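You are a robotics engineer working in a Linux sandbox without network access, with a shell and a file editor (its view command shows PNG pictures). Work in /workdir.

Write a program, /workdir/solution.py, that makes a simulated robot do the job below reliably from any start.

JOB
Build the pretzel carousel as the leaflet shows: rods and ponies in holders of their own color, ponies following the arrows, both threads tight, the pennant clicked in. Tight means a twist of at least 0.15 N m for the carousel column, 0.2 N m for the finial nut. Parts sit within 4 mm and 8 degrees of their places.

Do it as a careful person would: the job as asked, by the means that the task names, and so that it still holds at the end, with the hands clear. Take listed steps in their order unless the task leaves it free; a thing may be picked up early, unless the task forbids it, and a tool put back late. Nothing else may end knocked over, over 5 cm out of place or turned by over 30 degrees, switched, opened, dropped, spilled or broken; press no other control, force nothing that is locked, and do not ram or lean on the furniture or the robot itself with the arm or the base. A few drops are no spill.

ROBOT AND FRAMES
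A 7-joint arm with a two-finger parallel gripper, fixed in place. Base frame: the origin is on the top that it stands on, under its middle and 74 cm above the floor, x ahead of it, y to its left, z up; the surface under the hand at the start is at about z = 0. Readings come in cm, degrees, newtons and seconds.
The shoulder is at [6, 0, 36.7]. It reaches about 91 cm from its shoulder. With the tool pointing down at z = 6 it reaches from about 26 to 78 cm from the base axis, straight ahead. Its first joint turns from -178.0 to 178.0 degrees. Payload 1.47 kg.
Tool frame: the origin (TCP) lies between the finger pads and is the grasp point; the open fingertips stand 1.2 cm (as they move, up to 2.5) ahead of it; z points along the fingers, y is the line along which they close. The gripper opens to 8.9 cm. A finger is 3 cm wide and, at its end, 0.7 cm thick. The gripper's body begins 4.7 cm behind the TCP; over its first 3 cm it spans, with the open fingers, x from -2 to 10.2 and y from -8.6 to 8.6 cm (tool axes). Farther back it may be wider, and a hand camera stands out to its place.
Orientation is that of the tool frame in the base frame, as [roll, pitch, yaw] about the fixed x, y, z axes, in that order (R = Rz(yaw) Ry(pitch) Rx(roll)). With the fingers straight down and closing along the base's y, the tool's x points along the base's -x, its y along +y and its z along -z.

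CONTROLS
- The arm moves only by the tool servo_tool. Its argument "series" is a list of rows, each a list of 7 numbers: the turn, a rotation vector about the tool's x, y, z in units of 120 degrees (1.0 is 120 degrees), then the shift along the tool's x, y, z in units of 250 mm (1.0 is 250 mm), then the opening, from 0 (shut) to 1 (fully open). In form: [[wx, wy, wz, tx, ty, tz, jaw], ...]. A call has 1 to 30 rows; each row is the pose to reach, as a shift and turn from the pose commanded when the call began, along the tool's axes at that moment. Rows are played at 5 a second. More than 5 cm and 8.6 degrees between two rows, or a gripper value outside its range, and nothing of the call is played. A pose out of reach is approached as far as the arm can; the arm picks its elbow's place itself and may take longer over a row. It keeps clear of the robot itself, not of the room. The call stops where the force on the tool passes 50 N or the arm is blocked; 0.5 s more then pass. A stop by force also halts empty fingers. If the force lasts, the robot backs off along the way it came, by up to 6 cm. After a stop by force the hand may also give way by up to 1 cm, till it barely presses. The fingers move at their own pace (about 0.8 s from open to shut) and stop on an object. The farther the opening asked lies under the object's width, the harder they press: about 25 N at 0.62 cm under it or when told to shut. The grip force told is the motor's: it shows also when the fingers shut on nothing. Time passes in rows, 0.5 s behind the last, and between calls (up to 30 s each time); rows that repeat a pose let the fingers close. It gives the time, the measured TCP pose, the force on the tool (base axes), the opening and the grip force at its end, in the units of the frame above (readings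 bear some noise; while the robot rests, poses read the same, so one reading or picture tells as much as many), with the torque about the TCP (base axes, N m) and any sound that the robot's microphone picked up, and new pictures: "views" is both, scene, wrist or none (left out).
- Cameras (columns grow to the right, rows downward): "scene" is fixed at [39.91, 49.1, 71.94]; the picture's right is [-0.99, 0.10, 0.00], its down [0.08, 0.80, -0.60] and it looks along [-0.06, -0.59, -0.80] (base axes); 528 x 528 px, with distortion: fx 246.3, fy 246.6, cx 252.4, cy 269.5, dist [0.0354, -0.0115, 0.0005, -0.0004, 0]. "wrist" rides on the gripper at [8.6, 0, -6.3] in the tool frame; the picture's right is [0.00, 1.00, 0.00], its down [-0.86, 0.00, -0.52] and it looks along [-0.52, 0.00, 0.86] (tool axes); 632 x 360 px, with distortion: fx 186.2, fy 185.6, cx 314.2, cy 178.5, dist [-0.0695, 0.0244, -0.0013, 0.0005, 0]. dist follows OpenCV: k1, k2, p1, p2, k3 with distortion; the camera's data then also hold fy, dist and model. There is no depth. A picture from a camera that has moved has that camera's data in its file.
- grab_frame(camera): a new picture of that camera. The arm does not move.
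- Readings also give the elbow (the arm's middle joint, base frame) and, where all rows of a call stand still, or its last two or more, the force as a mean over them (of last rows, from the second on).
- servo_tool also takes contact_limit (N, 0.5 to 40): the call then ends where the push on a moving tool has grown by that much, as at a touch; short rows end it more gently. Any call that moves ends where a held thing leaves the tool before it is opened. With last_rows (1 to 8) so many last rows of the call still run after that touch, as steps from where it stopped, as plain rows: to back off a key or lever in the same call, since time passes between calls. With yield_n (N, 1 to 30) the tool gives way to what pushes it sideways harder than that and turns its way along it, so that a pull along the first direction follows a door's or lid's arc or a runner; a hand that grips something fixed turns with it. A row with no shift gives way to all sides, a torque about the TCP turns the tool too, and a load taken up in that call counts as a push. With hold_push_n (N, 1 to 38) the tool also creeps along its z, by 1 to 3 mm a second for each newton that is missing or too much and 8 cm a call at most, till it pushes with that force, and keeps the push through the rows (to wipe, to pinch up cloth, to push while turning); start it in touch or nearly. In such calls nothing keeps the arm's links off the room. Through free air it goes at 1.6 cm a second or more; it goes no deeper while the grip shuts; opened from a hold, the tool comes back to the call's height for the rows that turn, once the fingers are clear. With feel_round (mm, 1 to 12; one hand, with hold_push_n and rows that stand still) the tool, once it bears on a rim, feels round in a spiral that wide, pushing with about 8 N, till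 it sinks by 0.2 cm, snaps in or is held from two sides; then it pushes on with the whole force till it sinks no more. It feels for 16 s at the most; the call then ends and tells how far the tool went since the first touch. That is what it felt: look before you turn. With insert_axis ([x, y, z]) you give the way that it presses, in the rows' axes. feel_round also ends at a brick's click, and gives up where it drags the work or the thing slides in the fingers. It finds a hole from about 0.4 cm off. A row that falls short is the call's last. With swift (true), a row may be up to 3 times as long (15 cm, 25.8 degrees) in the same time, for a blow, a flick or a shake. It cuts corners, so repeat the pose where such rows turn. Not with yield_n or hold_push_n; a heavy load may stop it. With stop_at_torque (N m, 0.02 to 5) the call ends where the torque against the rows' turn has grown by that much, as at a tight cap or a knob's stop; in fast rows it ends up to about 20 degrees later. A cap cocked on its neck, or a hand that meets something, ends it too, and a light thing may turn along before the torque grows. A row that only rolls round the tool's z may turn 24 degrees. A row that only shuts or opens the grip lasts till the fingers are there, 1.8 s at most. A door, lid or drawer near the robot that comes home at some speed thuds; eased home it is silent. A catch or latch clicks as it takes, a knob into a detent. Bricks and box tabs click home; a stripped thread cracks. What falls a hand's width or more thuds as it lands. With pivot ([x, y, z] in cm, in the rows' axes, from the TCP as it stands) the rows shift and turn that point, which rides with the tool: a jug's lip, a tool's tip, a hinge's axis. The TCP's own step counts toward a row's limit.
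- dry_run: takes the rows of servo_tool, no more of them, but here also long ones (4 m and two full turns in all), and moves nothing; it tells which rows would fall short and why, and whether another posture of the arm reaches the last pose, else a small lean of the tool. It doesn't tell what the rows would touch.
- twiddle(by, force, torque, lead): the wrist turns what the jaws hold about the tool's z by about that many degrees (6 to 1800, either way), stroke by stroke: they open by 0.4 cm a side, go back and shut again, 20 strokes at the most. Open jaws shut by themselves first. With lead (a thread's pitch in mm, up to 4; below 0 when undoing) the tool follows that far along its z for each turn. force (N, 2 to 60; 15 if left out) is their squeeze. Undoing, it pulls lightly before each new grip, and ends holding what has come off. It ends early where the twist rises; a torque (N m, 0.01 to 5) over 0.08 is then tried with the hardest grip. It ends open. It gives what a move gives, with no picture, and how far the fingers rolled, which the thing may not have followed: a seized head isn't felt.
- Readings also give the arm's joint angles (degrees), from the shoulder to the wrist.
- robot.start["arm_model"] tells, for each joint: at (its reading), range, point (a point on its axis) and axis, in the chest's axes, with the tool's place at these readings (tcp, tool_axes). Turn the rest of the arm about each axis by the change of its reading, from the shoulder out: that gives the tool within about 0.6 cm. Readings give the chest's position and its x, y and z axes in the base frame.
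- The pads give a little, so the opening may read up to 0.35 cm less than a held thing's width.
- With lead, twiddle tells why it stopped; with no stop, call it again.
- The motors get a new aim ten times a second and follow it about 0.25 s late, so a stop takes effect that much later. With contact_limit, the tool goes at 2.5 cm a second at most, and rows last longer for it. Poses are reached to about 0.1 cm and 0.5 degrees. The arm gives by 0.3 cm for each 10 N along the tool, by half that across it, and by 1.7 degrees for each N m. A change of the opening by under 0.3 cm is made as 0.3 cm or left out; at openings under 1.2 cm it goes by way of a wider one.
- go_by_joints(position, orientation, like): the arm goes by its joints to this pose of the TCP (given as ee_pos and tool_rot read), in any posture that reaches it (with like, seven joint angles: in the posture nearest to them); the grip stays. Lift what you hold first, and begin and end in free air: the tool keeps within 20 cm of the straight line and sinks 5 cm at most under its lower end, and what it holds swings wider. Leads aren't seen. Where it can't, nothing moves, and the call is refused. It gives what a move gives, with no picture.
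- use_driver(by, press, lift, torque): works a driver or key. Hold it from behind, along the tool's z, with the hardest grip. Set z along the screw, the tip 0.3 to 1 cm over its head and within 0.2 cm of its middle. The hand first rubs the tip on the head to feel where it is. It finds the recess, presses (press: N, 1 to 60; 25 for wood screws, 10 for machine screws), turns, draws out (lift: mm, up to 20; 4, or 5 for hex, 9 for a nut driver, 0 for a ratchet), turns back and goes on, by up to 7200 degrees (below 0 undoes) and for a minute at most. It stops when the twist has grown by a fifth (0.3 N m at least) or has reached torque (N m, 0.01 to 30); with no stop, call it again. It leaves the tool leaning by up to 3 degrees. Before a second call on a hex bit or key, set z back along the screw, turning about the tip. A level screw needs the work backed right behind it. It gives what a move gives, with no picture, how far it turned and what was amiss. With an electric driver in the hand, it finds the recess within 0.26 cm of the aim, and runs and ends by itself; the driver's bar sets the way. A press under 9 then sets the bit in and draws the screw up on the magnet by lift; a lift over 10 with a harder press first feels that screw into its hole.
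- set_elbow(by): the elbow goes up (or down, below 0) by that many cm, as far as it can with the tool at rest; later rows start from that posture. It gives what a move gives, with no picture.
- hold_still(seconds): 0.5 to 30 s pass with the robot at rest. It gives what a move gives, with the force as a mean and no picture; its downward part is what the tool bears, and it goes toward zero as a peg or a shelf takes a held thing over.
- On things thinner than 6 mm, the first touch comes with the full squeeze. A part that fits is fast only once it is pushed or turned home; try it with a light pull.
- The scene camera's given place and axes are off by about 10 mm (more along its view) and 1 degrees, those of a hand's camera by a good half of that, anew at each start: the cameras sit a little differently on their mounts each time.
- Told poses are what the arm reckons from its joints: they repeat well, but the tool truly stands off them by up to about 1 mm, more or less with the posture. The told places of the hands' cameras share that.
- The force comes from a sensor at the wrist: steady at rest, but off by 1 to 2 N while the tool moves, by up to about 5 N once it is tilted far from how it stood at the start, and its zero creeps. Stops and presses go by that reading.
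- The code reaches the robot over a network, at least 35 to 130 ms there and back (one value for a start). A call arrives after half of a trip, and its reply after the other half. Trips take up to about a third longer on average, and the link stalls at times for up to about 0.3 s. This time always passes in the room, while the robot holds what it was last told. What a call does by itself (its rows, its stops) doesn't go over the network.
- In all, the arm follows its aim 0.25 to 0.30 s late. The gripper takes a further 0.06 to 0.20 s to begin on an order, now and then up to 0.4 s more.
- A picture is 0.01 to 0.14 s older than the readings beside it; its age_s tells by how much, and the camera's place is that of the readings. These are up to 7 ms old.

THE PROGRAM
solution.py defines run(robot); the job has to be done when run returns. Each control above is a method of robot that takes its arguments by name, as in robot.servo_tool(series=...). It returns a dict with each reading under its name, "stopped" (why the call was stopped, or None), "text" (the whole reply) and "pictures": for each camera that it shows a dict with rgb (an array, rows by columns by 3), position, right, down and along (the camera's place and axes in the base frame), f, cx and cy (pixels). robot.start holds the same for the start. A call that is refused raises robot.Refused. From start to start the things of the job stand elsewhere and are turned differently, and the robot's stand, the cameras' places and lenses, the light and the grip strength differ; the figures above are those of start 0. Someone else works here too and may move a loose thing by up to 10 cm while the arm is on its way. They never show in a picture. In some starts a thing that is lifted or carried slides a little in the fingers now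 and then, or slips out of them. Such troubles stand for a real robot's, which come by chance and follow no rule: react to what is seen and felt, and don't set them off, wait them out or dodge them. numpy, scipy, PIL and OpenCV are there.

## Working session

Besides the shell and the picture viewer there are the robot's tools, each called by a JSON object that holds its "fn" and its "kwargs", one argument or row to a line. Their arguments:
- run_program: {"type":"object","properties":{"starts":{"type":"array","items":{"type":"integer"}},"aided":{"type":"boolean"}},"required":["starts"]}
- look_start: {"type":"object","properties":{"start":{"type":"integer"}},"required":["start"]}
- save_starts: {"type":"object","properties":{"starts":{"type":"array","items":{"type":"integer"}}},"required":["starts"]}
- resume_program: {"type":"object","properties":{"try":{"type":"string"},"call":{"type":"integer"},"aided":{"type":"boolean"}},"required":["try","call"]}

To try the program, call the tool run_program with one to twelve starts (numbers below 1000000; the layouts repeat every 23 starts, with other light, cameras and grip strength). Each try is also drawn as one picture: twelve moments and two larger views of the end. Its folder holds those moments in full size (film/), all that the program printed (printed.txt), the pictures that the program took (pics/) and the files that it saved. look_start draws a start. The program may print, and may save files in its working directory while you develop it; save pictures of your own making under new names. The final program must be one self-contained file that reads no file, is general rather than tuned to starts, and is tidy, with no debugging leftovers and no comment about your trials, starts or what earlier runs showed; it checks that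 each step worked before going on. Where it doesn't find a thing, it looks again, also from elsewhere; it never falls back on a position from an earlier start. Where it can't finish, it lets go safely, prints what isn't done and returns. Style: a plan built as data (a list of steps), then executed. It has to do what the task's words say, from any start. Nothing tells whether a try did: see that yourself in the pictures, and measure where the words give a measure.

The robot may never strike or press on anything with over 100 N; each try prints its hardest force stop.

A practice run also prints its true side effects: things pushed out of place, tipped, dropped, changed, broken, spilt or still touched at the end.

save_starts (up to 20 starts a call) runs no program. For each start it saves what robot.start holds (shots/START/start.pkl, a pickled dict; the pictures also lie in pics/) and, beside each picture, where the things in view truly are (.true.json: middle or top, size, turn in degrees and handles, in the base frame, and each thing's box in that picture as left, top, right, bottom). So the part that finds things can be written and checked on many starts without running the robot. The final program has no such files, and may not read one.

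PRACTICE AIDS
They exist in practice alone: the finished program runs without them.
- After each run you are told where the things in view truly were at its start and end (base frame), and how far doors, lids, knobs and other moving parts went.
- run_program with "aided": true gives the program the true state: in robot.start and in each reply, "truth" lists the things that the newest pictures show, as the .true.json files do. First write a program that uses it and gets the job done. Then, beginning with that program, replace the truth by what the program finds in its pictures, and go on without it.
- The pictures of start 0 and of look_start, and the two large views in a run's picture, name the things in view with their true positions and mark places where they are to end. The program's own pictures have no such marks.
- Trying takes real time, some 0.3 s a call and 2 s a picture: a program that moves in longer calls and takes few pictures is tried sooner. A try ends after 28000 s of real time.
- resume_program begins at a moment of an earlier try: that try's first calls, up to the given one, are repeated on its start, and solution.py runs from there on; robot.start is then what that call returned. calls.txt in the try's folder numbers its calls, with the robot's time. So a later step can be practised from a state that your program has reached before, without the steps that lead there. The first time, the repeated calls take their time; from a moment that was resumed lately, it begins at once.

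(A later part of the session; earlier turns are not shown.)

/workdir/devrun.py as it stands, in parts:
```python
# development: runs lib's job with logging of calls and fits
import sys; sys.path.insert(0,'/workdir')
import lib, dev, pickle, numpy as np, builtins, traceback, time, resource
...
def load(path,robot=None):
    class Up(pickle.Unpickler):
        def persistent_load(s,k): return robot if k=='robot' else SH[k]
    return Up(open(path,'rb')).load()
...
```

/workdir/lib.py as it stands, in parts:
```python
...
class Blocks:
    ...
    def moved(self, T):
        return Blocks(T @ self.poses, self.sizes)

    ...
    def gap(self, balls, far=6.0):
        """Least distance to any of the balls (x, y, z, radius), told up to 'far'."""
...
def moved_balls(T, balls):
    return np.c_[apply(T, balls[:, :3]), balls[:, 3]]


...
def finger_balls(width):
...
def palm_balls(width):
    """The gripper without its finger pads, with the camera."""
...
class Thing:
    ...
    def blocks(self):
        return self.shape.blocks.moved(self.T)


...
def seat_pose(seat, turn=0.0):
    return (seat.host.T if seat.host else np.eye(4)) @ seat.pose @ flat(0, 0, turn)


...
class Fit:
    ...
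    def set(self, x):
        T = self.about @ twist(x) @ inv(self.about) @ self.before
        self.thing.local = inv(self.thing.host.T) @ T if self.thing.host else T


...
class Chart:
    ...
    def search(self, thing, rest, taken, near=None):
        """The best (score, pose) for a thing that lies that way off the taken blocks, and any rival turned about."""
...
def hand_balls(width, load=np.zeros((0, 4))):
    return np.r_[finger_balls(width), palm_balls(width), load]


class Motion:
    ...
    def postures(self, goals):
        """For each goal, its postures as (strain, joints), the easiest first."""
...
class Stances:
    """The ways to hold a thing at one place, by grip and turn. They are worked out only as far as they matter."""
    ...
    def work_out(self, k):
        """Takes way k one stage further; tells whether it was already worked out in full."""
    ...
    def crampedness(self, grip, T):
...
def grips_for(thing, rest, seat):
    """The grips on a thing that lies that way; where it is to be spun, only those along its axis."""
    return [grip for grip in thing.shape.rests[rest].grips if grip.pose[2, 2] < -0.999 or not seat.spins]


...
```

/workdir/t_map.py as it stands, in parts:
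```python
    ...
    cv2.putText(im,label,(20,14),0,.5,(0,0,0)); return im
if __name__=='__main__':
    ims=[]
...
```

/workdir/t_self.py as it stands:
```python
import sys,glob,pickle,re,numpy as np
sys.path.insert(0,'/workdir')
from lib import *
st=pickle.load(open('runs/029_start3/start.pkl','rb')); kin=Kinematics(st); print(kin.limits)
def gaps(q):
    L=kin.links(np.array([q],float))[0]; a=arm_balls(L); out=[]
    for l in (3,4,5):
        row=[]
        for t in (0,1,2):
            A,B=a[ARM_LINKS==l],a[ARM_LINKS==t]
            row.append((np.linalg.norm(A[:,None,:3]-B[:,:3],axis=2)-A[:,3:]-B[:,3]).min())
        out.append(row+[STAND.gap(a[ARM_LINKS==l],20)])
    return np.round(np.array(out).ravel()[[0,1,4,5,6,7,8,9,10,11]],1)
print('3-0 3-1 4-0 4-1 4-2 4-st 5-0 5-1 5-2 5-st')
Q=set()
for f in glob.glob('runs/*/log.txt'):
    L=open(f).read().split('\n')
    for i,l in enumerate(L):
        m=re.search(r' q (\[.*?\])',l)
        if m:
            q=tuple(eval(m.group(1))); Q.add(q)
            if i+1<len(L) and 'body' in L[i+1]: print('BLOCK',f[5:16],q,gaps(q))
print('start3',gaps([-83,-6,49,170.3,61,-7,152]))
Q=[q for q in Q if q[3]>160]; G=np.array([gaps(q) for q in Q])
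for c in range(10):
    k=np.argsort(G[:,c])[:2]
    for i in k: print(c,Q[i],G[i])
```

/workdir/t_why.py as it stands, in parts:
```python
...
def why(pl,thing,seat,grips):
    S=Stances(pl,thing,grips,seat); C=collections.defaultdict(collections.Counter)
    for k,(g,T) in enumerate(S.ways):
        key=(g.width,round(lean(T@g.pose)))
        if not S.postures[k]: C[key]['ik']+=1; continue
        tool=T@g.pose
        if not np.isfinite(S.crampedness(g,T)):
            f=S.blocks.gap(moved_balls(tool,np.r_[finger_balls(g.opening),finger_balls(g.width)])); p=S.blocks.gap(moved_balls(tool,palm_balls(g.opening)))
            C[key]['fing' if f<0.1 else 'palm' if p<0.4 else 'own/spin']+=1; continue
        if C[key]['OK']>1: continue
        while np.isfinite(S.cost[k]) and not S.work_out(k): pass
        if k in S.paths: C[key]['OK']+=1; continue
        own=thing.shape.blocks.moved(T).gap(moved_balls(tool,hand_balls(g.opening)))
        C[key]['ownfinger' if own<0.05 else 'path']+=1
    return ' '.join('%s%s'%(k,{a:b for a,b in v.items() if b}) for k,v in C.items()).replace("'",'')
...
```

```bash
cd /workdir; grep -n -B3 -A2 "robot's body" runs/029_start12/log.txt | cut -c1-230 | head -30; cat > t_job.py <<'E'
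import sys; sys.path.insert(0,'/workdir')
import devrun, collections
from lib import *
def lean(T): return np.degrees(np.arcsin(-T[2,0]))
def why(pl,thing,seat,grips):
    S=Stances(pl,thing,grips,seat); C=collections.defaultdict(collections.Counter)
    for k,(g,T) in enumerate(S.ways):
        key=(g.width,round(lean(T@g.pose)))
        if not S.postures[k]: C[key]['ik']+=1; continue
        tool=T@g.pose
        if not np.isfinite(S.crampedness(g,T)):
            f=S.blocks.gap(moved_balls(tool,np.r_[finger_balls(g.opening),finger_balls(g.width)])); p=S.blocks.gap(moved_balls(tool,palm_balls(g.opening)))
            C[key]['fing' if f<0.1 else 'palm' if p<0.4 else 'own/spin']+=1; continue
        if C[key]['OK']>1: continue
        while np.isfinite(S.cost[k]) and not S.work_out(k): pass
        if k in S.paths: C[key]['OK']+=1; C[key]['c']=round(S.cost[k],1); continue
        own=thing.shape.blocks.moved(T).gap(moved_balls(tool,hand_balls(g.opening)))
        C[key]['ownfinger' if own<0.05 else 'path']+=1
    return ' '.join('%s%s'%(k,{a:b for a,b in v.items() if b}) for k,v in C.items()).replace("'",'').replace('np.float64','')
if __name__=='__main__':
    job,plan,k=devrun.load(sys.argv[1]); s=plan[k]; t=s.thing; pl=job.planner
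    print(t,t.T[:3,3],seat_pose(s.seat)[:3,3],'q',job.arm.joints)
    print('  pick',why(pl,t,None,t.shape.rests[t.rest].grips))
    print('  seat',why(pl,t,s.seat,grips_for(t,"upright",s.seat)))
E
python t_job.py runs/029_start0/job0304.pkl
```

```text
516-   fit yellow pony HELD n43 m0.37 [-0.1   0.01  0.1 ] [-0.  0.  0.] | err [ 0.1  -0.01] z0 6.2/6.1 tilt 1 dyaw 1.0
517-   fit base  n191 m0.55 [-0.03 -0.02 -0.  ] [ 0. -0.  0.] | err [-0.1  -0.08] z0 -0.0/0.0 tilt 0 dyaw -0.0
518-349 servo {'contact_limit': 7.0} n2 d1.75 dq3 -1 t 775.8 [24.98, 12.64, 10.01] [-180.0, -29.6, -16.2] F [-0.6, 0.7, 1.2] T [-0.07, 0.0, -0.05] w 5.28 q [56, 20, 28, 173, 83, -39, 20]
519:    ["out of reach, approached as far as the arm can: row 1 (row 1: the arm would meet the robot's body; short by 1.0 cm and 0.0 degrees)"]
520-350 servo {'contact_limit': 3.0} n16 d3.70 dq3 0 t 776.8 [24.97, 12.65, 9.99] [-179.9, -29.6, -16.1] F [-0.7, 0.8, 1.3] T [-0.08, -0.01, -0.05] w 5.28 q [56, 20, 28, 173, 83, -39, 20]
521:    ["out of reach, approached as far as the arm can: row 2 (row 2: the arm would meet the robot's body; short by 0.5 cm and 0.0 degrees)"]
522-351 servo {'hold_push_n': 5, 'feel_round': 4, 'insert_axis': [-0.49, 0.0, 0.87]} n3 d0.00 dq3 10 t 784.1 [24.98, 12.73, 7.26] [-179.6, -30.9, -15.8] F [-1.0, 0.8, 1.8] T [-0.06, 0.01, -0.04] w 5.28 q [37, 40, 38, 171, 70, -60,
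523:    ["out of reach, approached as far as the arm can: row 1, 3 (row 1: the arm would meet the robot's body; short by 0.0 cm and 0.0 degrees)", 'the tool went since the first touch: [-0.03, 0.08, -0.97]', 'stopped in row 3: it 
524-352 servo  n1 d0.00 dq3 0 t 785.1 [24.98, 12.73, 7.25] [-179.6, -30.9, -15.8] F [-1.0, 0.7, 1.4] T [-0.07, -0.02, -0.04] w 6.44 q [37, 40, 38, 171, 70, -60, 26]
525-353 servo  n3 d1.72 dq3 4 t 786.1 [24.88, 12.61, 8.13] [-179.6, -30.9, -15.8] F [-0.8, 0.9, 1.0] T [-0.09, -0.02, -0.07] w 6.44 q [34, 38, 42, 172, 72, -60, 24]
526:    ["out of reach, approached as far as the arm can: row 2 (row 2: the arm would meet the robot's body; short by 0.9 cm and 0.0 degrees)"]
527-354 servo  n11 d11.85 dq3 0 t 787.0 [24.88, 12.62, 8.12] [-179.6, -30.9, -15.8] F [-0.8, 0.8, 1.3] T [-0.07, 0.0, -0.06] w 6.44 q [34, 38, 42, 172, 72, -60, 24]
528:    ["out of reach, approached as far as the arm can: row 1 (row 1: the arm would meet the robot's body; short by 1.2 cm and 0.0 degrees)"]
529-355 pic p098
530-   fit yellow pony  n25 m0.64 [-0.01 -0.02 -0.  ] [-0.   0.   0.1] | err [-0.06 -0.05] z0 2.6/2.6 tilt 1 dyaw 0.1
purple pony [ 28.60559147 -37.01222339   0.99999892] [22.52749029 23.9647192   2.59999123] q [ 93.  -57.6 -59.  168.1 -37.3  35.6 -29.2]
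  pick (5.3, -45){OK: 2, c: (1.3)} (5.3, -30){OK: 2, c: (1.4)} (5.3, -15){OK: 2, c: (1.0)} (5.3, 0){OK: 2, c: (1.1)} (5.3, 15){OK: 2, c: (0.9)} (5.3, 30){OK: 2, palm: 2} (5.3, 45){OK: 1, palm: 1} (5.3, -38){OK: 2, c: (1.3)} (5.3, -22){OK: 2, c: (1.3)} (5.3, 22){OK: 1, c: (0.2), palm: 1} (5.3, 38){OK: 2, palm: 2} (0.8, -45){OK: 2, c: (1.5)} (0.8, -30){OK: 2, c: (0.9)} (0.8, -15){OK: 2, c: (0.3)} (0.8, 0){OK: 2, c: (0.3)} (0.8, 15){OK: 2, c: (0.3)} (0.8, 30){OK: 2} (0.8, 45){palm: 1, OK: 1, c: (0.2)}
  seat (5.3, -45){palm: 4} (5.3, -30){path: 1, palm: 1} (5.3, -15){palm: 2} (5.3, 0){palm: 2} (5.3, 15){palm: 2} (5.3, 30){palm: 4} (5.3, 45){palm: 2} (5.3, -38){palm: 4} (5.3, -22){palm: 2} (5.3, 22){palm: 2} (5.3, 38){palm: 4} (0.8, -45){palm: 2} (0.8, -30){fing: 2} (0.8, -15){palm: 2} (0.8, 0){palm: 2} (0.8, 15){palm: 2} (0.8, 30){fing: 2} (0.8, 45){palm: 2}
```

```bash
cd /workdir; cat > t_self2.py <<'E'
exec(open('t_self.py').read().split("print('3-0")[0])
for q3,q5 in ((0,0),(0,60),(0,-60),(30,0),(30,60),(30,-60),(60,0),(60,60),(60,-60),(-30,-60),(-60,-60),(-60,60),(60,150),(-60,150)):
    print(q3,q5,[(float(g[3]),float(g[7])) for g in (gaps([0,0,q3,q4,q5,0,0]) for q4 in (160,165,170,175,180))])
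print()
Q=[]
for f in glob.glob('runs/*/log.txt'):
    L=open(f).read().split('\n')
    for i,l in enumerate(L):
        m=re.search(r' q (\[.*?\])',l)
        if m: Q.append((tuple(eval(m.group(1))),l.split()[1]))
Q=[q for q in set(Q) if q[0][3]>160]; G=np.array([gaps(q[0]) for q in Q])
for i in np.argsort(G[:,3])[:45]: print(Q[i],G[i][[2,3,6,7]])
E
python t_self2.py
```

```text
[[-175.  175.]
 [-116.  118.]
 [-175.  175.]
 [  -3.  181.]
 [-175.  175.]
 [ -95.  178.]
 [-175.  175.]]
0 0 [(8.6, 16.5), (7.3, 14.1), (6.0, 11.8), (4.6, 9.5), (3.1, 7.4)]
0 60 [(8.6, 15.5), (7.3, 13.2), (6.0, 10.8), (4.6, 8.6), (3.2, 6.4)]
0 -60 [(8.6, 17.1), (7.2, 14.7), (5.8, 12.2), (4.3, 9.8), (2.8, 7.4)]
30 0 [(6.2, 12.1), (5.0, 9.8), (3.7, 7.6), (2.4, 5.5), (0.5, 3.6)]
30 60 [(6.3, 11.2), (5.1, 8.9), (3.9, 6.6), (2.8, 4.6), (1.5, 2.7)]
30 -60 [(6.0, 12.7), (4.8, 10.3), (3.3, 7.9), (1.1, 5.5), (-0.8, 3.2)]
60 0 [(2.3, 8.1), (0.9, 5.8), (-0.5, 3.5), (-1.8, 1.5), (-3.4, -0.2)]
60 60 [(2.5, 7.2), (1.2, 4.8), (-0.2, 2.6), (-1.5, 0.6), (-2.8, -1.0)]
60 -60 [(2.1, 8.8), (0.7, 6.4), (-0.7, 4.0), (-3.0, 1.8), (-4.9, -0.3)]
-30 -60 [(7.8, 17.7), (6.4, 16.2), (5.0, 14.8), (3.6, 13.3), (2.1, 10.9)]
-60 -60 [(7.2, 17.2), (5.8, 15.7), (4.4, 14.3), (3.0, 13.0), (1.5, 11.8)]
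-60 60 [(7.3, 16.0), (6.0, 14.6), (4.6, 13.2), (3.3, 12.0), (1.9, 10.8)]
60 150 [(2.4, 3.5), (1.1, 1.7), (-0.2, 0.3), (-1.4, -1.0), (-2.7, -2.0)]
-60 150 [(7.3, 11.9), (6.0, 10.6), (4.6, 9.4), (3.3, 8.3), (1.9, 6.8)]

((-83, -6, 49, 170, 61, -7, 152), 'go_by') [10.3  1.3  8.9  4. ]
((-83, -6, 48, 170, 60, -6, 150), 'go_by') [10.3  1.4  8.9  4.1]
((26, -38, -44, 181, -45, 37, 77), 'grip') [ 0.   1.5  3.1 11.3]
((27, -38, -44, 181, -45, 38, 77), 't') [ 0.   1.5  3.1 11.3]
((-82, -6, 48, 169, 59, -4, 148), 'go_by') [10.7  1.6  9.5  4.5]
((34, 38, 42, 172, 72, -60, 24), 'servo') [8.5 1.7 3.6 3.9]
((98, 13, -48, 181, 13, -70, 13), 't') [2.7 1.8 1.1 6.6]
((22, -46, -34, 180, -36, 46, 73), 't') [ 1.2  2.1  3.6 11. ]
((-80, -6, 48, 167, 58, -1, 141), 'go_by') [11.5  2.1 10.6  5.4]
((20, -49, -32, 180, -33, 49, 71), 't') [ 1.4  2.2  3.6 10.9]
((-92, -31, 28, 177, 26, 34, 91), 'go_by') [6.7 2.4 5.7 4.6]
((-91, -31, 28, 177, 26, 34, 91), 'servo') [6.7 2.4 5.7 4.6]
((-92, -31, 28, 177, 26, 34, 91), 'servo') [6.7 2.4 5.7 4.6]
((-91, -31, 28, 177, 26, 34, 91), 'go_by') [6.7 2.4 5.7 4.6]
((37, 40, 38, 171, 70, -60, 26), 'servo') [8.5 2.5 3.7 4.9]
((-26, -6, 29, 175, -2, -26, 5), 't') [6.8 2.6 6.8 5.7]
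((0, -47, 2, 181, 1, 46, 50), 't') [3.3 2.8 3.3 6.7]
((42, -84, -62, 175, -48, 58, -26), 'go_by') [ 2.4  3.   5.8 12.9]
((24, -34, -30, 177, -9, 45, -133), 'go_by') [ 4.   3.2  4.8 11.9]
((-61, -36, -2, 180, 20, 26, -56), 'like') [4.4 3.2 3.5 7.3]
((14, -69, -60, 174, -42, 74, -96), 'go_by') [ 3.2  3.3  6.3 13.1]
((14, -69, -59, 174, -42, 74, -96), 'go_by') [ 3.2  3.3  6.3 13.1]
((-49, -33, -27, 176, -93, 20, -84), 'servo') [ 1.5  3.3  6.3 10.3]
((-14, -23, 42, 165, 27, 35, 160), 'twidd') [11.8  3.4 12.2  7.6]
((-6, -46, -30, 176, -28, 50, 51), 'go_by') [ 3.6  3.4  5.6 12.6]
((56, 18, 29, 173, 86, -39, 17), 'servo') [8.9 3.4 4.5 5.2]
((9, -46, -29, 176, -27, 49, -14), 'go_by') [ 3.7  3.4  5.6 12.5]
((9, -46, -29, 176, -27, 49, -13), 'go_by') [ 3.7  3.4  5.6 12.5]
((56, 20, 28, 173, 83, -39, 20), 'servo') [8.9 3.5 4.2 5.4]
((-46, -34, -31, 175, -80, 22, -96), 'go_by') [ 2.1  3.5  6.7 12.9]
((-7, -47, 1, 178, -16, 39, 55), 'like') [3.9 3.6 5.1 8.3]
((-8, -24, 2, 178, 1, 27, 42), 'grip') [4.8 3.7 5.  8. ]
((-8, -25, 1, 178, 1, 26, 42), 't') [4.8 3.7 4.9 8.1]
((-8, -34, 2, 177, 1, 38, 42), 't') [5.2 3.9 5.4 8.4]
((49, -57, 0, 176, -36, 55, 89), 'go_by') [4.  4.1 6.3 9.5]
((-10, -46, 2, 176, -11, 60, 137), 'go_by') [5.1 4.2 6.1 9. ]
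((-10, -46, 2, 176, -11, 60, 138), 'go_by') [5.1 4.2 6.1 9. ]
((22, -29, 1, 176, 1, 30, 8), 'servo') [5.7 4.3 5.9 8.9]
((-8, -37, 1, 176, 1, 41, 42), 't') [5.7 4.3 5.9 8.9]
((-26, -5, 29, 168, 0, -20, 3), 't') [10.   4.3 10.7  8.6]
((47, -53, 0, 175, -37, 52, 89), 'go_by') [4.4 4.4 6.9 9.9]
((-70, -7, 41, 161, 45, 12, 123), 'go_by') [13.7  4.5 14.1  9.3]
((-10, -36, -60, 169, -33, 52, -134), 'go_by') [ 6.2  4.8  8.8 14.4]
((-13, -17, 1, 173, 0, 25, 37), 'grip') [ 7.1  5.1  7.6 10.3]
((93, -58, -59, 168, -37, 36, -29), 'go_by') [ 6.5  5.1  9.3 14.7]
```

```bash
cd /workdir; for s in 026_start0 026_start3 029_start0 029_start3 029_start13; do echo $s; grep -B2 -A1 twidd runs/$s/log.txt | grep -v -E "^--|fit|pic" | sed -E 's/\{.*\}//; s/ T \[[^]]*\]//; s/, /,/g' | cut -c1-170; done
```

```text
026_start0
026_start3
70 servo  n11 d2.31 dq3 -0 t 123.9 [18.65,-35.39,16.92] [-179.9,-0.9,-86.5] F [1.5,-3.6,-3.3] w 1.6 q [-68,-1,-2,149,0,32,16]
    ['stopped in row 10: TOUCH']
71 twidd   t 184.5 [18.68,-35.56,16.61] [-179.7,0.5,132.5] F [0.4,-0.3,0.0] w 2.48 q [-44,0,-26,148,0,32,158]
    ['fingers rolled: 1040.0','strokes: 7']
72 twidd   t 228.9 [18.66,-35.58,16.41] [-179.8,-0.7,-155.6] F [0.3,-0.2,0.0] w 2.48 q [-40,0,-31,148,-1,32,86]
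    ['fingers rolled: 481.0','strokes: 5','stopped: the twist at the wrist rose to the torque asked for']
029_start0
91 servo  n11 d2.28 dq3 0 t 194.6 [29.11,28.02,16.94] [-180.0,0.1,14.5] F [1.3,-0.3,-0.6] w 1.59 q [47,-3,4,150,0,33,36]
    ['stopped in row 10: TOUCH']
92 twidd   t 254.5 [29.04,28.03,16.64] [179.8,0.2,-105.8] F [-0.1,-0.4,0.0] w 2.49 q [25,-3,26,150,3,32,154]
    ['fingers rolled: 1020.0','strokes: 7']
93 twidd   t 297.7 [29.04,28.02,16.43] [-179.9,0.2,84.4] F [0.1,-0.3,-0.2] w 2.49 q [28,-2,22,150,2,32,-35]
    ['fingers rolled: 387.0','strokes: 5','stopped: the twist at the wrist rose to the torque asked for']
029_start3
68 servo  n11 d2.28 dq3 -0 t 119.1 [18.65,-35.43,16.92] [-179.9,-1.4,-86.4] F [1.4,-3.9,-3.5] w 1.6 q [-68,-2,-2,149,-1,31,17]
    ['stopped in row 9: TOUCH']
69 twidd   t 179.0 [18.65,-35.58,16.82] [-179.7,0.3,132.6] F [0.4,0.0,0.1] w 2.48 q [-47,-1,-24,148,-1,32,158]
    ['fingers rolled: 860.0','strokes: 8']
70 twidd   t 233.3 [18.63,-35.62,16.5] [-179.9,-0.7,-119.3] F [0.1,-0.2,0.2] w 2.48 q [-39,0,-31,148,-1,32,50]
    ['fingers rolled: 661.0','strokes: 6','stopped: the twist at the wrist rose to the torque asked for']
029_start13
70 servo  n11 d2.28 dq3 -0 t 132.0 [40.35,28.1,16.96] [-179.8,-0.5,25.6] F [1.8,2.6,-2.5] w 1.57 q [29,10,10,134,-3,36,16]
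    ['stopped in row 9: TOUCH']
71 twidd   t 193.2 [40.29,28.11,16.48] [-179.7,-0.3,-115.2] F [0.1,-0.2,0.0] w 2.48 q [39,11,0,134,-1,36,155]
    ['fingers rolled: 1040.0','strokes: 7']
72 twidd   t 235.7 [40.33,28.1,16.33] [179.9,-0.4,38.1] F [0.2,-0.1,0.0] w 2.48 q [21,11,18,134,-6,35,6]
    ['fingers rolled: 385.0','strokes: 5','stopped: the twist at the wrist rose to the torque asked for']
```

```bash
cd /workdir; cat ed.py; cat dv.py; ls runs | tr '\n' ' '
```

```text
def sub(path, a, b, n=1):
    path='/workdir/src/'+path if not path.startswith('/') else path
    s=open(path).read(); assert a in s,(path,a); open(path,'w').write(s.replace(a,b,n))
def between(path, a, b, new):
    path='/workdir/src/'+path
    s=open(path).read(); i=s.index(a); j=s.index(b,i) if b else len(s); open(path,'w').write(s[:i]+new+s[j:])
import sys; sys.path.insert(0,'/workdir')
import pickle,glob,time
from lib import *
import geo
np.set_printoptions(precision=2,suppress=True,linewidth=170)
def rpy(r): return Rotation.from_euler('xyz',r,degrees=True).as_matrix()
def pview(path,mount=np.eye(4)):
    p=pickle.load(open(path,'rb')); v=View(p,mount,hand_blocks(p['w']).moved(frame(p['ee_pos'],rpy(p['tool_rot'])))); v.pic=p; return v
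def rdir(run,st=''): return sorted(glob.glob(f'/workdir/runs/{run}_start{st or "*"}'))
def true_things(truth):
    out=[]
    for t in truth:
        n=t['name']; c=np.array(t['centre']); z0=t['foot_top_z'][0]
        sh={'base':BASE,'guide':GUIDE,'rod':ROD,'pony':PONY,'canopy':CANOPY,'column':COLUMN,'nut':NUT}.get(n.split()[-1])
        if sh is None: continue
        th=Thing(n,sh,n.split()[0] if sh in(ROD,PONY) else None)
        if sh is COLUMN and t['tilt']>45: th.put(flat(c[0],c[1],t['yaw'])@flat(-8.54,0)@sh.rests['lying'].pose)
        else: th.put(flat(c[0],c[1],t['yaw'],z0))
        out.append(th)
    return out
def overlay(things,v,size=400,hiders=Blocks(),pad=8,label=''):
    P,uv,n=seen_outline(things,v,hiders)
    if not len(uv): return np.zeros((size,size,3),np.uint8)
    m=(uv.min(0)+uv.max(0))/2; h=np.ptp(uv,axis=0).max()/2+pad; k=size/2/h
    M=np.array([[k,0,size/2-k*m[0]],[0,k,size/2-k*m[1]]])
    im=cv2.warpAffine(v.rgb.astype(np.uint8)[:,:,::-1],M,(size,size),flags=cv2.INTER_CUBIC)
    for q in uv: cv2.circle(im,tuple(np.round((M@[*q,1])*16).astype(int)),14,(0,0,255),-1,cv2.LINE_AA,4)
    cv2.putText(im,label,(3,14),0,.5,(0,255,255))
    return im
def sheet(ims,c=4):
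    ims=list(ims)
    while len(ims)%c: ims.append(ims[0]*0)
    cv2.imwrite('/workdir/v/a.png',np.vstack([np.hstack(ims[i:i+c]) for i in range(0,len(ims),c)]))
def true_holders(th):
    rods=[t for t in th if t.shape is ROD]; pk=np.mean([t.T[:3,3] for t in rods if t.colour=='pink'],0); wh=np.mean([t.T[:3,3] for t in rods if t.colour=='white'],0)
    c=(pk+wh)/2+(wh-pk)/11.4*(-1.9); rack=Thing('rack',RACK).put(flat(c[0],c[1],heading(pk-wh)-90))
    po=[t for t in th if t.shape is PONY]; c=np.mean([t.T[:3,3] for t in po],0); tray=Thing('tray',TRAY).put(flat(c[0],c[1],yaw_of(po[0].T)))
    return rack,tray
def full_truth(st):
    T=geo.truth(st%23); o={}
    for t in T: o[(t['name'],tuple(np.round(t['centre'],0)))]=t
    return list(o.values())
003_start19 004_start6 005_start21 006_start6 007_start21 008_start21 009_start21 010_start21 011_start21 012_start21 013_start21 014_start21 015_start21 016_start21 017_start21 018_start21 019_start21 020_start21 021_start21 024_start2 024_start20 024_start29 024_start3 024_start37 024_start41 024_start56 024_start7 025_start0 025_start1 025_start10 025_start11 025_start2 025_start3 025_start4 025_start5 025_start6 025_start7 025_start8 025_start9 026_start0 026_start3 027_start0 028_start0 029_start0 029_start12 029_start13 029_start3 030_start0 031_start0 
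```

```bash
cd /workdir; grep -h -B2 -A1 feel_round runs/029_start{13,3}/log.txt runs/026_start3/log.txt | grep -v -E "^--|pic" | sed -E 's/\{.*\}//; s/ T \[[^]]*\]//; s/, /,/g; s/ q .*//' | cut -c1-170; grep -B1 "pony is in place" runs/029_start13/log.txt | cut -c1-170;  grep -B1 "rod is in place" runs/029_start13/log.txt | grep fit| cut -c1-170
```

```text
333 servo  n12 d2.66 dq3 1 t 698.1 [41.64,20.72,7.93] [180.0,15.1,-78.9] F [-0.6,0.1,0.3] w 5.27
    ['stopped in row 7: TOUCH']
334 servo  n3 d0.00 dq3 1 t 701.3 [41.55,20.67,7.05] [-179.8,15.2,-78.9] F [-0.2,1.0,1.2] w 5.27
    ['the tool went since the first touch: [-0.09,-0.08,-0.9]','stopped in row 3: it sank and bears again,or is held from two sides']
356 servo  n12 d2.66 dq3 0 t 737.4 [47.78,25.4,7.99] [-179.9,39.9,-19.3] F [0.3,1.3,0.7] w 5.27
    ['stopped in row 7: TOUCH']
357 servo  n3 d0.00 dq3 0 t 748.8 [47.41,25.36,7.11] [179.7,39.5,-19.6] F [1.1,1.7,1.5] w 5.24
    ['the tool went since the first touch: [-0.28,-0.03,0.02]','stopped in row 3: it sank and bears again,or is held from two sides']
224 servo  n14 d3.18 dq3 -0 t 484.5 [20.73,-39.31,17.27] [-179.6,18.4,-86.6] F [-0.6,-0.1,0.4] w 1.32
    ['stopped in row 3: TOUCH']
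225 servo  n3 d0.00 dq3 -1 t 491.3 [20.72,-39.65,15.68] [-179.6,17.4,-86.7] F [-0.7,0.0,0.6] w 1.32
    ['the tool went since the first touch: [-0.02,-0.27,-1.57]','stopped in row 3: it sank and bears again,or is held from two sides']
112 servo  n30 d7.14 dq3 1 t 293.3 [18.87,-35.13,19.59] [-179.8,-36.3,-117.3] F [-0.3,-0.4,-0.7] w 2.79
    ['stopped in row 21: TOUCH']
113 servo  n3 d0.00 dq3 -0 t 305.9 [18.82,-35.14,14.44] [-179.8,-36.4,-117.4] F [-1.4,-2.8,1.3] w 2.79
114 servo  n1 d0.00 dq3 0 t 307.0 [18.89,-35.01,14.34] [-179.8,-36.4,-117.4] F [-0.4,0.5,-0.3] w 3.89
135 servo  n13 d2.96 dq3 -0 t 343.9 [16.45,-32.56,17.0] [179.9,-1.8,-71.6] F [0.0,-0.2,0.4] w 1.2
    ['stopped in row 5: TOUCH']
136 servo  n3 d0.00 dq3 -0 t 348.8 [16.5,-32.52,15.4] [180.0,-0.7,-71.5] F [-0.3,0.3,0.4] w 1.2
    ['the tool went since the first touch: [0.04,0.08,-1.59]','stopped in row 3: it sank and bears again,or is held from two sides']
158 servo  n30 d7.24 dq3 -0 t 380.0 [16.58,-39.32,23.78] [179.8,13.0,-162.0] F [-0.1,-0.4,0.6] w 1.36
    ['stopped in row 9: TOUCH']
159 servo  n3 d0.00 dq3 -1 t 392.3 [16.56,-39.15,17.25] [178.6,13.2,-162.3] F [-0.2,-0.1,1.0] w 1.36
    ['the tool went since the first touch: [-0.06,0.22,-6.53]','stopped in row 3: it sank and bears again,or is held from two sides']
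160 servo  n3 d0.00 dq3 -0 t 400.6 [16.93,-39.35,15.63] [179.2,13.5,-162.1] F [-0.4,-0.1,0.8] w 1.36
    ['the tool went since the first touch: [0.39,-0.16,-1.62]','stopped in row 3: it sank and bears again,or is held from two sides']
207 servo  n15 d3.26 dq3 -0 t 481.0 [14.28,-35.61,16.65] [180.0,15.6,153.3] F [0.5,-0.1,-0.1] w 1.2
    ['stopped in row 8: TOUCH']
208 servo  n3 d0.00 dq3 -0 t 484.0 [14.37,-35.59,15.77] [-179.9,15.4,153.3] F [-0.7,0.3,1.0] w 1.2
    ['the tool went since the first touch: [0.1,0.04,-0.74]','stopped in row 3: it sank and bears again,or is held from two sides']
253 servo  n14 d3.17 dq3 -0 t 555.5 [20.7,-31.99,17.32] [-179.7,14.0,33.4] F [-0.8,0.7,0.7] w 1.32
    ['stopped in row 6: TOUCH']
254 servo  n3 d0.00 dq3 -0 t 562.0 [20.62,-32.18,15.7] [-179.3,15.0,33.6] F [-0.9,0.4,0.5] w 1.32
    ['the tool went since the first touch: [-0.09,-0.17,-1.61]','stopped in row 3: it sank and bears again,or is held from two sides']
275 servo  n12 d2.61 dq3 2 t 597.9 [18.33,-28.31,8.22] [-179.9,34.4,93.0] F [-1.3,0.8,-0.4] w 5.27
    ['stopped in row 6: TOUCH']
276 servo  n3 d0.00 dq3 2 t 605.9 [18.37,-28.07,7.15] [-179.5,34.7,93.9] F [-1.0,0.7,0.2] w 5.25
    ['the tool went since the first touch: [0.05,0.2,-0.01]','stopped in row 3: it sank and bears again,or is held from two sides']
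298 servo  n12 d2.66 dq3 -0 t 642.6 [19.03,-42.99,8.22] [-179.9,24.2,-86.4] F [-0.9,0.3,0.7] w 5.27
    ['stopped in row 6: TOUCH']
299 servo  n3 d0.00 dq3 -1 t 647.8 [19.05,-42.88,7.18] [178.6,24.6,-86.8] F [-1.2,-0.2,0.5] w 5.27
    ['the tool went since the first touch: [0.03,0.11,-1.04]','stopped in row 3: it sank and bears again,or is held from two sides']
   fit blue pony  n48 m0.56 [-0.07  0.03  0.  ] [ 0. -0. -0.] | err [-0.04  0.  ] z0 2.6/2.6 tilt 1 dyaw -0.3
## step 5: the blue pony is in place [586s]
--
   fit yellow pony  n45 m0.89 [-0.01 -0.04  0.  ] [-0.   0.  -0.1] | err [0.06 0.04] z0 2.6/2.6 tilt 0 dyaw -0.2
## step 5: the yellow pony is in place [621s]
--
   fit purple pony  n44 m0.84 [-0.05  0.02  0.  ] [0.  0.  0.1] | err [0.11 0.01] z0 2.6/2.6 tilt 0 dyaw -0.2
## step 5: the purple pony is in place [655s]
--
   fit blue pony  n44 m0.82 [-0.01 -0.    0.  ] [-0.  -0.   0.1] | err [ 0.04 -0.05] z0 2.6/2.6 tilt 0 dyaw -0.1
## step 5: the blue pony is in place [690s]
--
   fit yellow pony  n45 m0.69 [-0.37  0.08  0.  ] [-0.  -0.   0.1] | err [-0.03 -0.06] z0 2.6/2.6 tilt 6 dyaw -0.5
## step 5: the yellow pony is in place [742s]
   fit pink rod  n38 m0.79 [-0.04  0.02 -0.  ] [ 0. -0. -0.] | err [ 0.08 -0.1 ] z0 2.6/2.6 tilt 0
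   fit pink rod  n41 m0.78 [ 0.03  0.02 -0.  ] [ 0.  0. -0.] | err [0.03 0.06] z0 2.6/2.6 tilt 0
   fit pink rod  n34 m0.59 [-0.02 -0.01  0.  ] [ 0. -0. -0.] | err [-0.01  0.02] z0 2.6/2.6 tilt 0
   fit white rod  n36 m1.00 [-0.01 -0.07 -0.  ] [ 0.  0. -0.] | err [ 0.03 -0.06] z0 2.6/2.6 tilt 0
   fit white rod  n39 m0.92 [-0.02  0.01 -0.  ] [-0. -0.  0.] | err [0.08 0.  ] z0 2.6/2.6 tilt 0
   fit white rod  n39 m0.95 [-0.    0.04  0.  ] [ 0. -0. -0.] | err [0.01 0.09] z0 2.6/2.6 tilt 0
```

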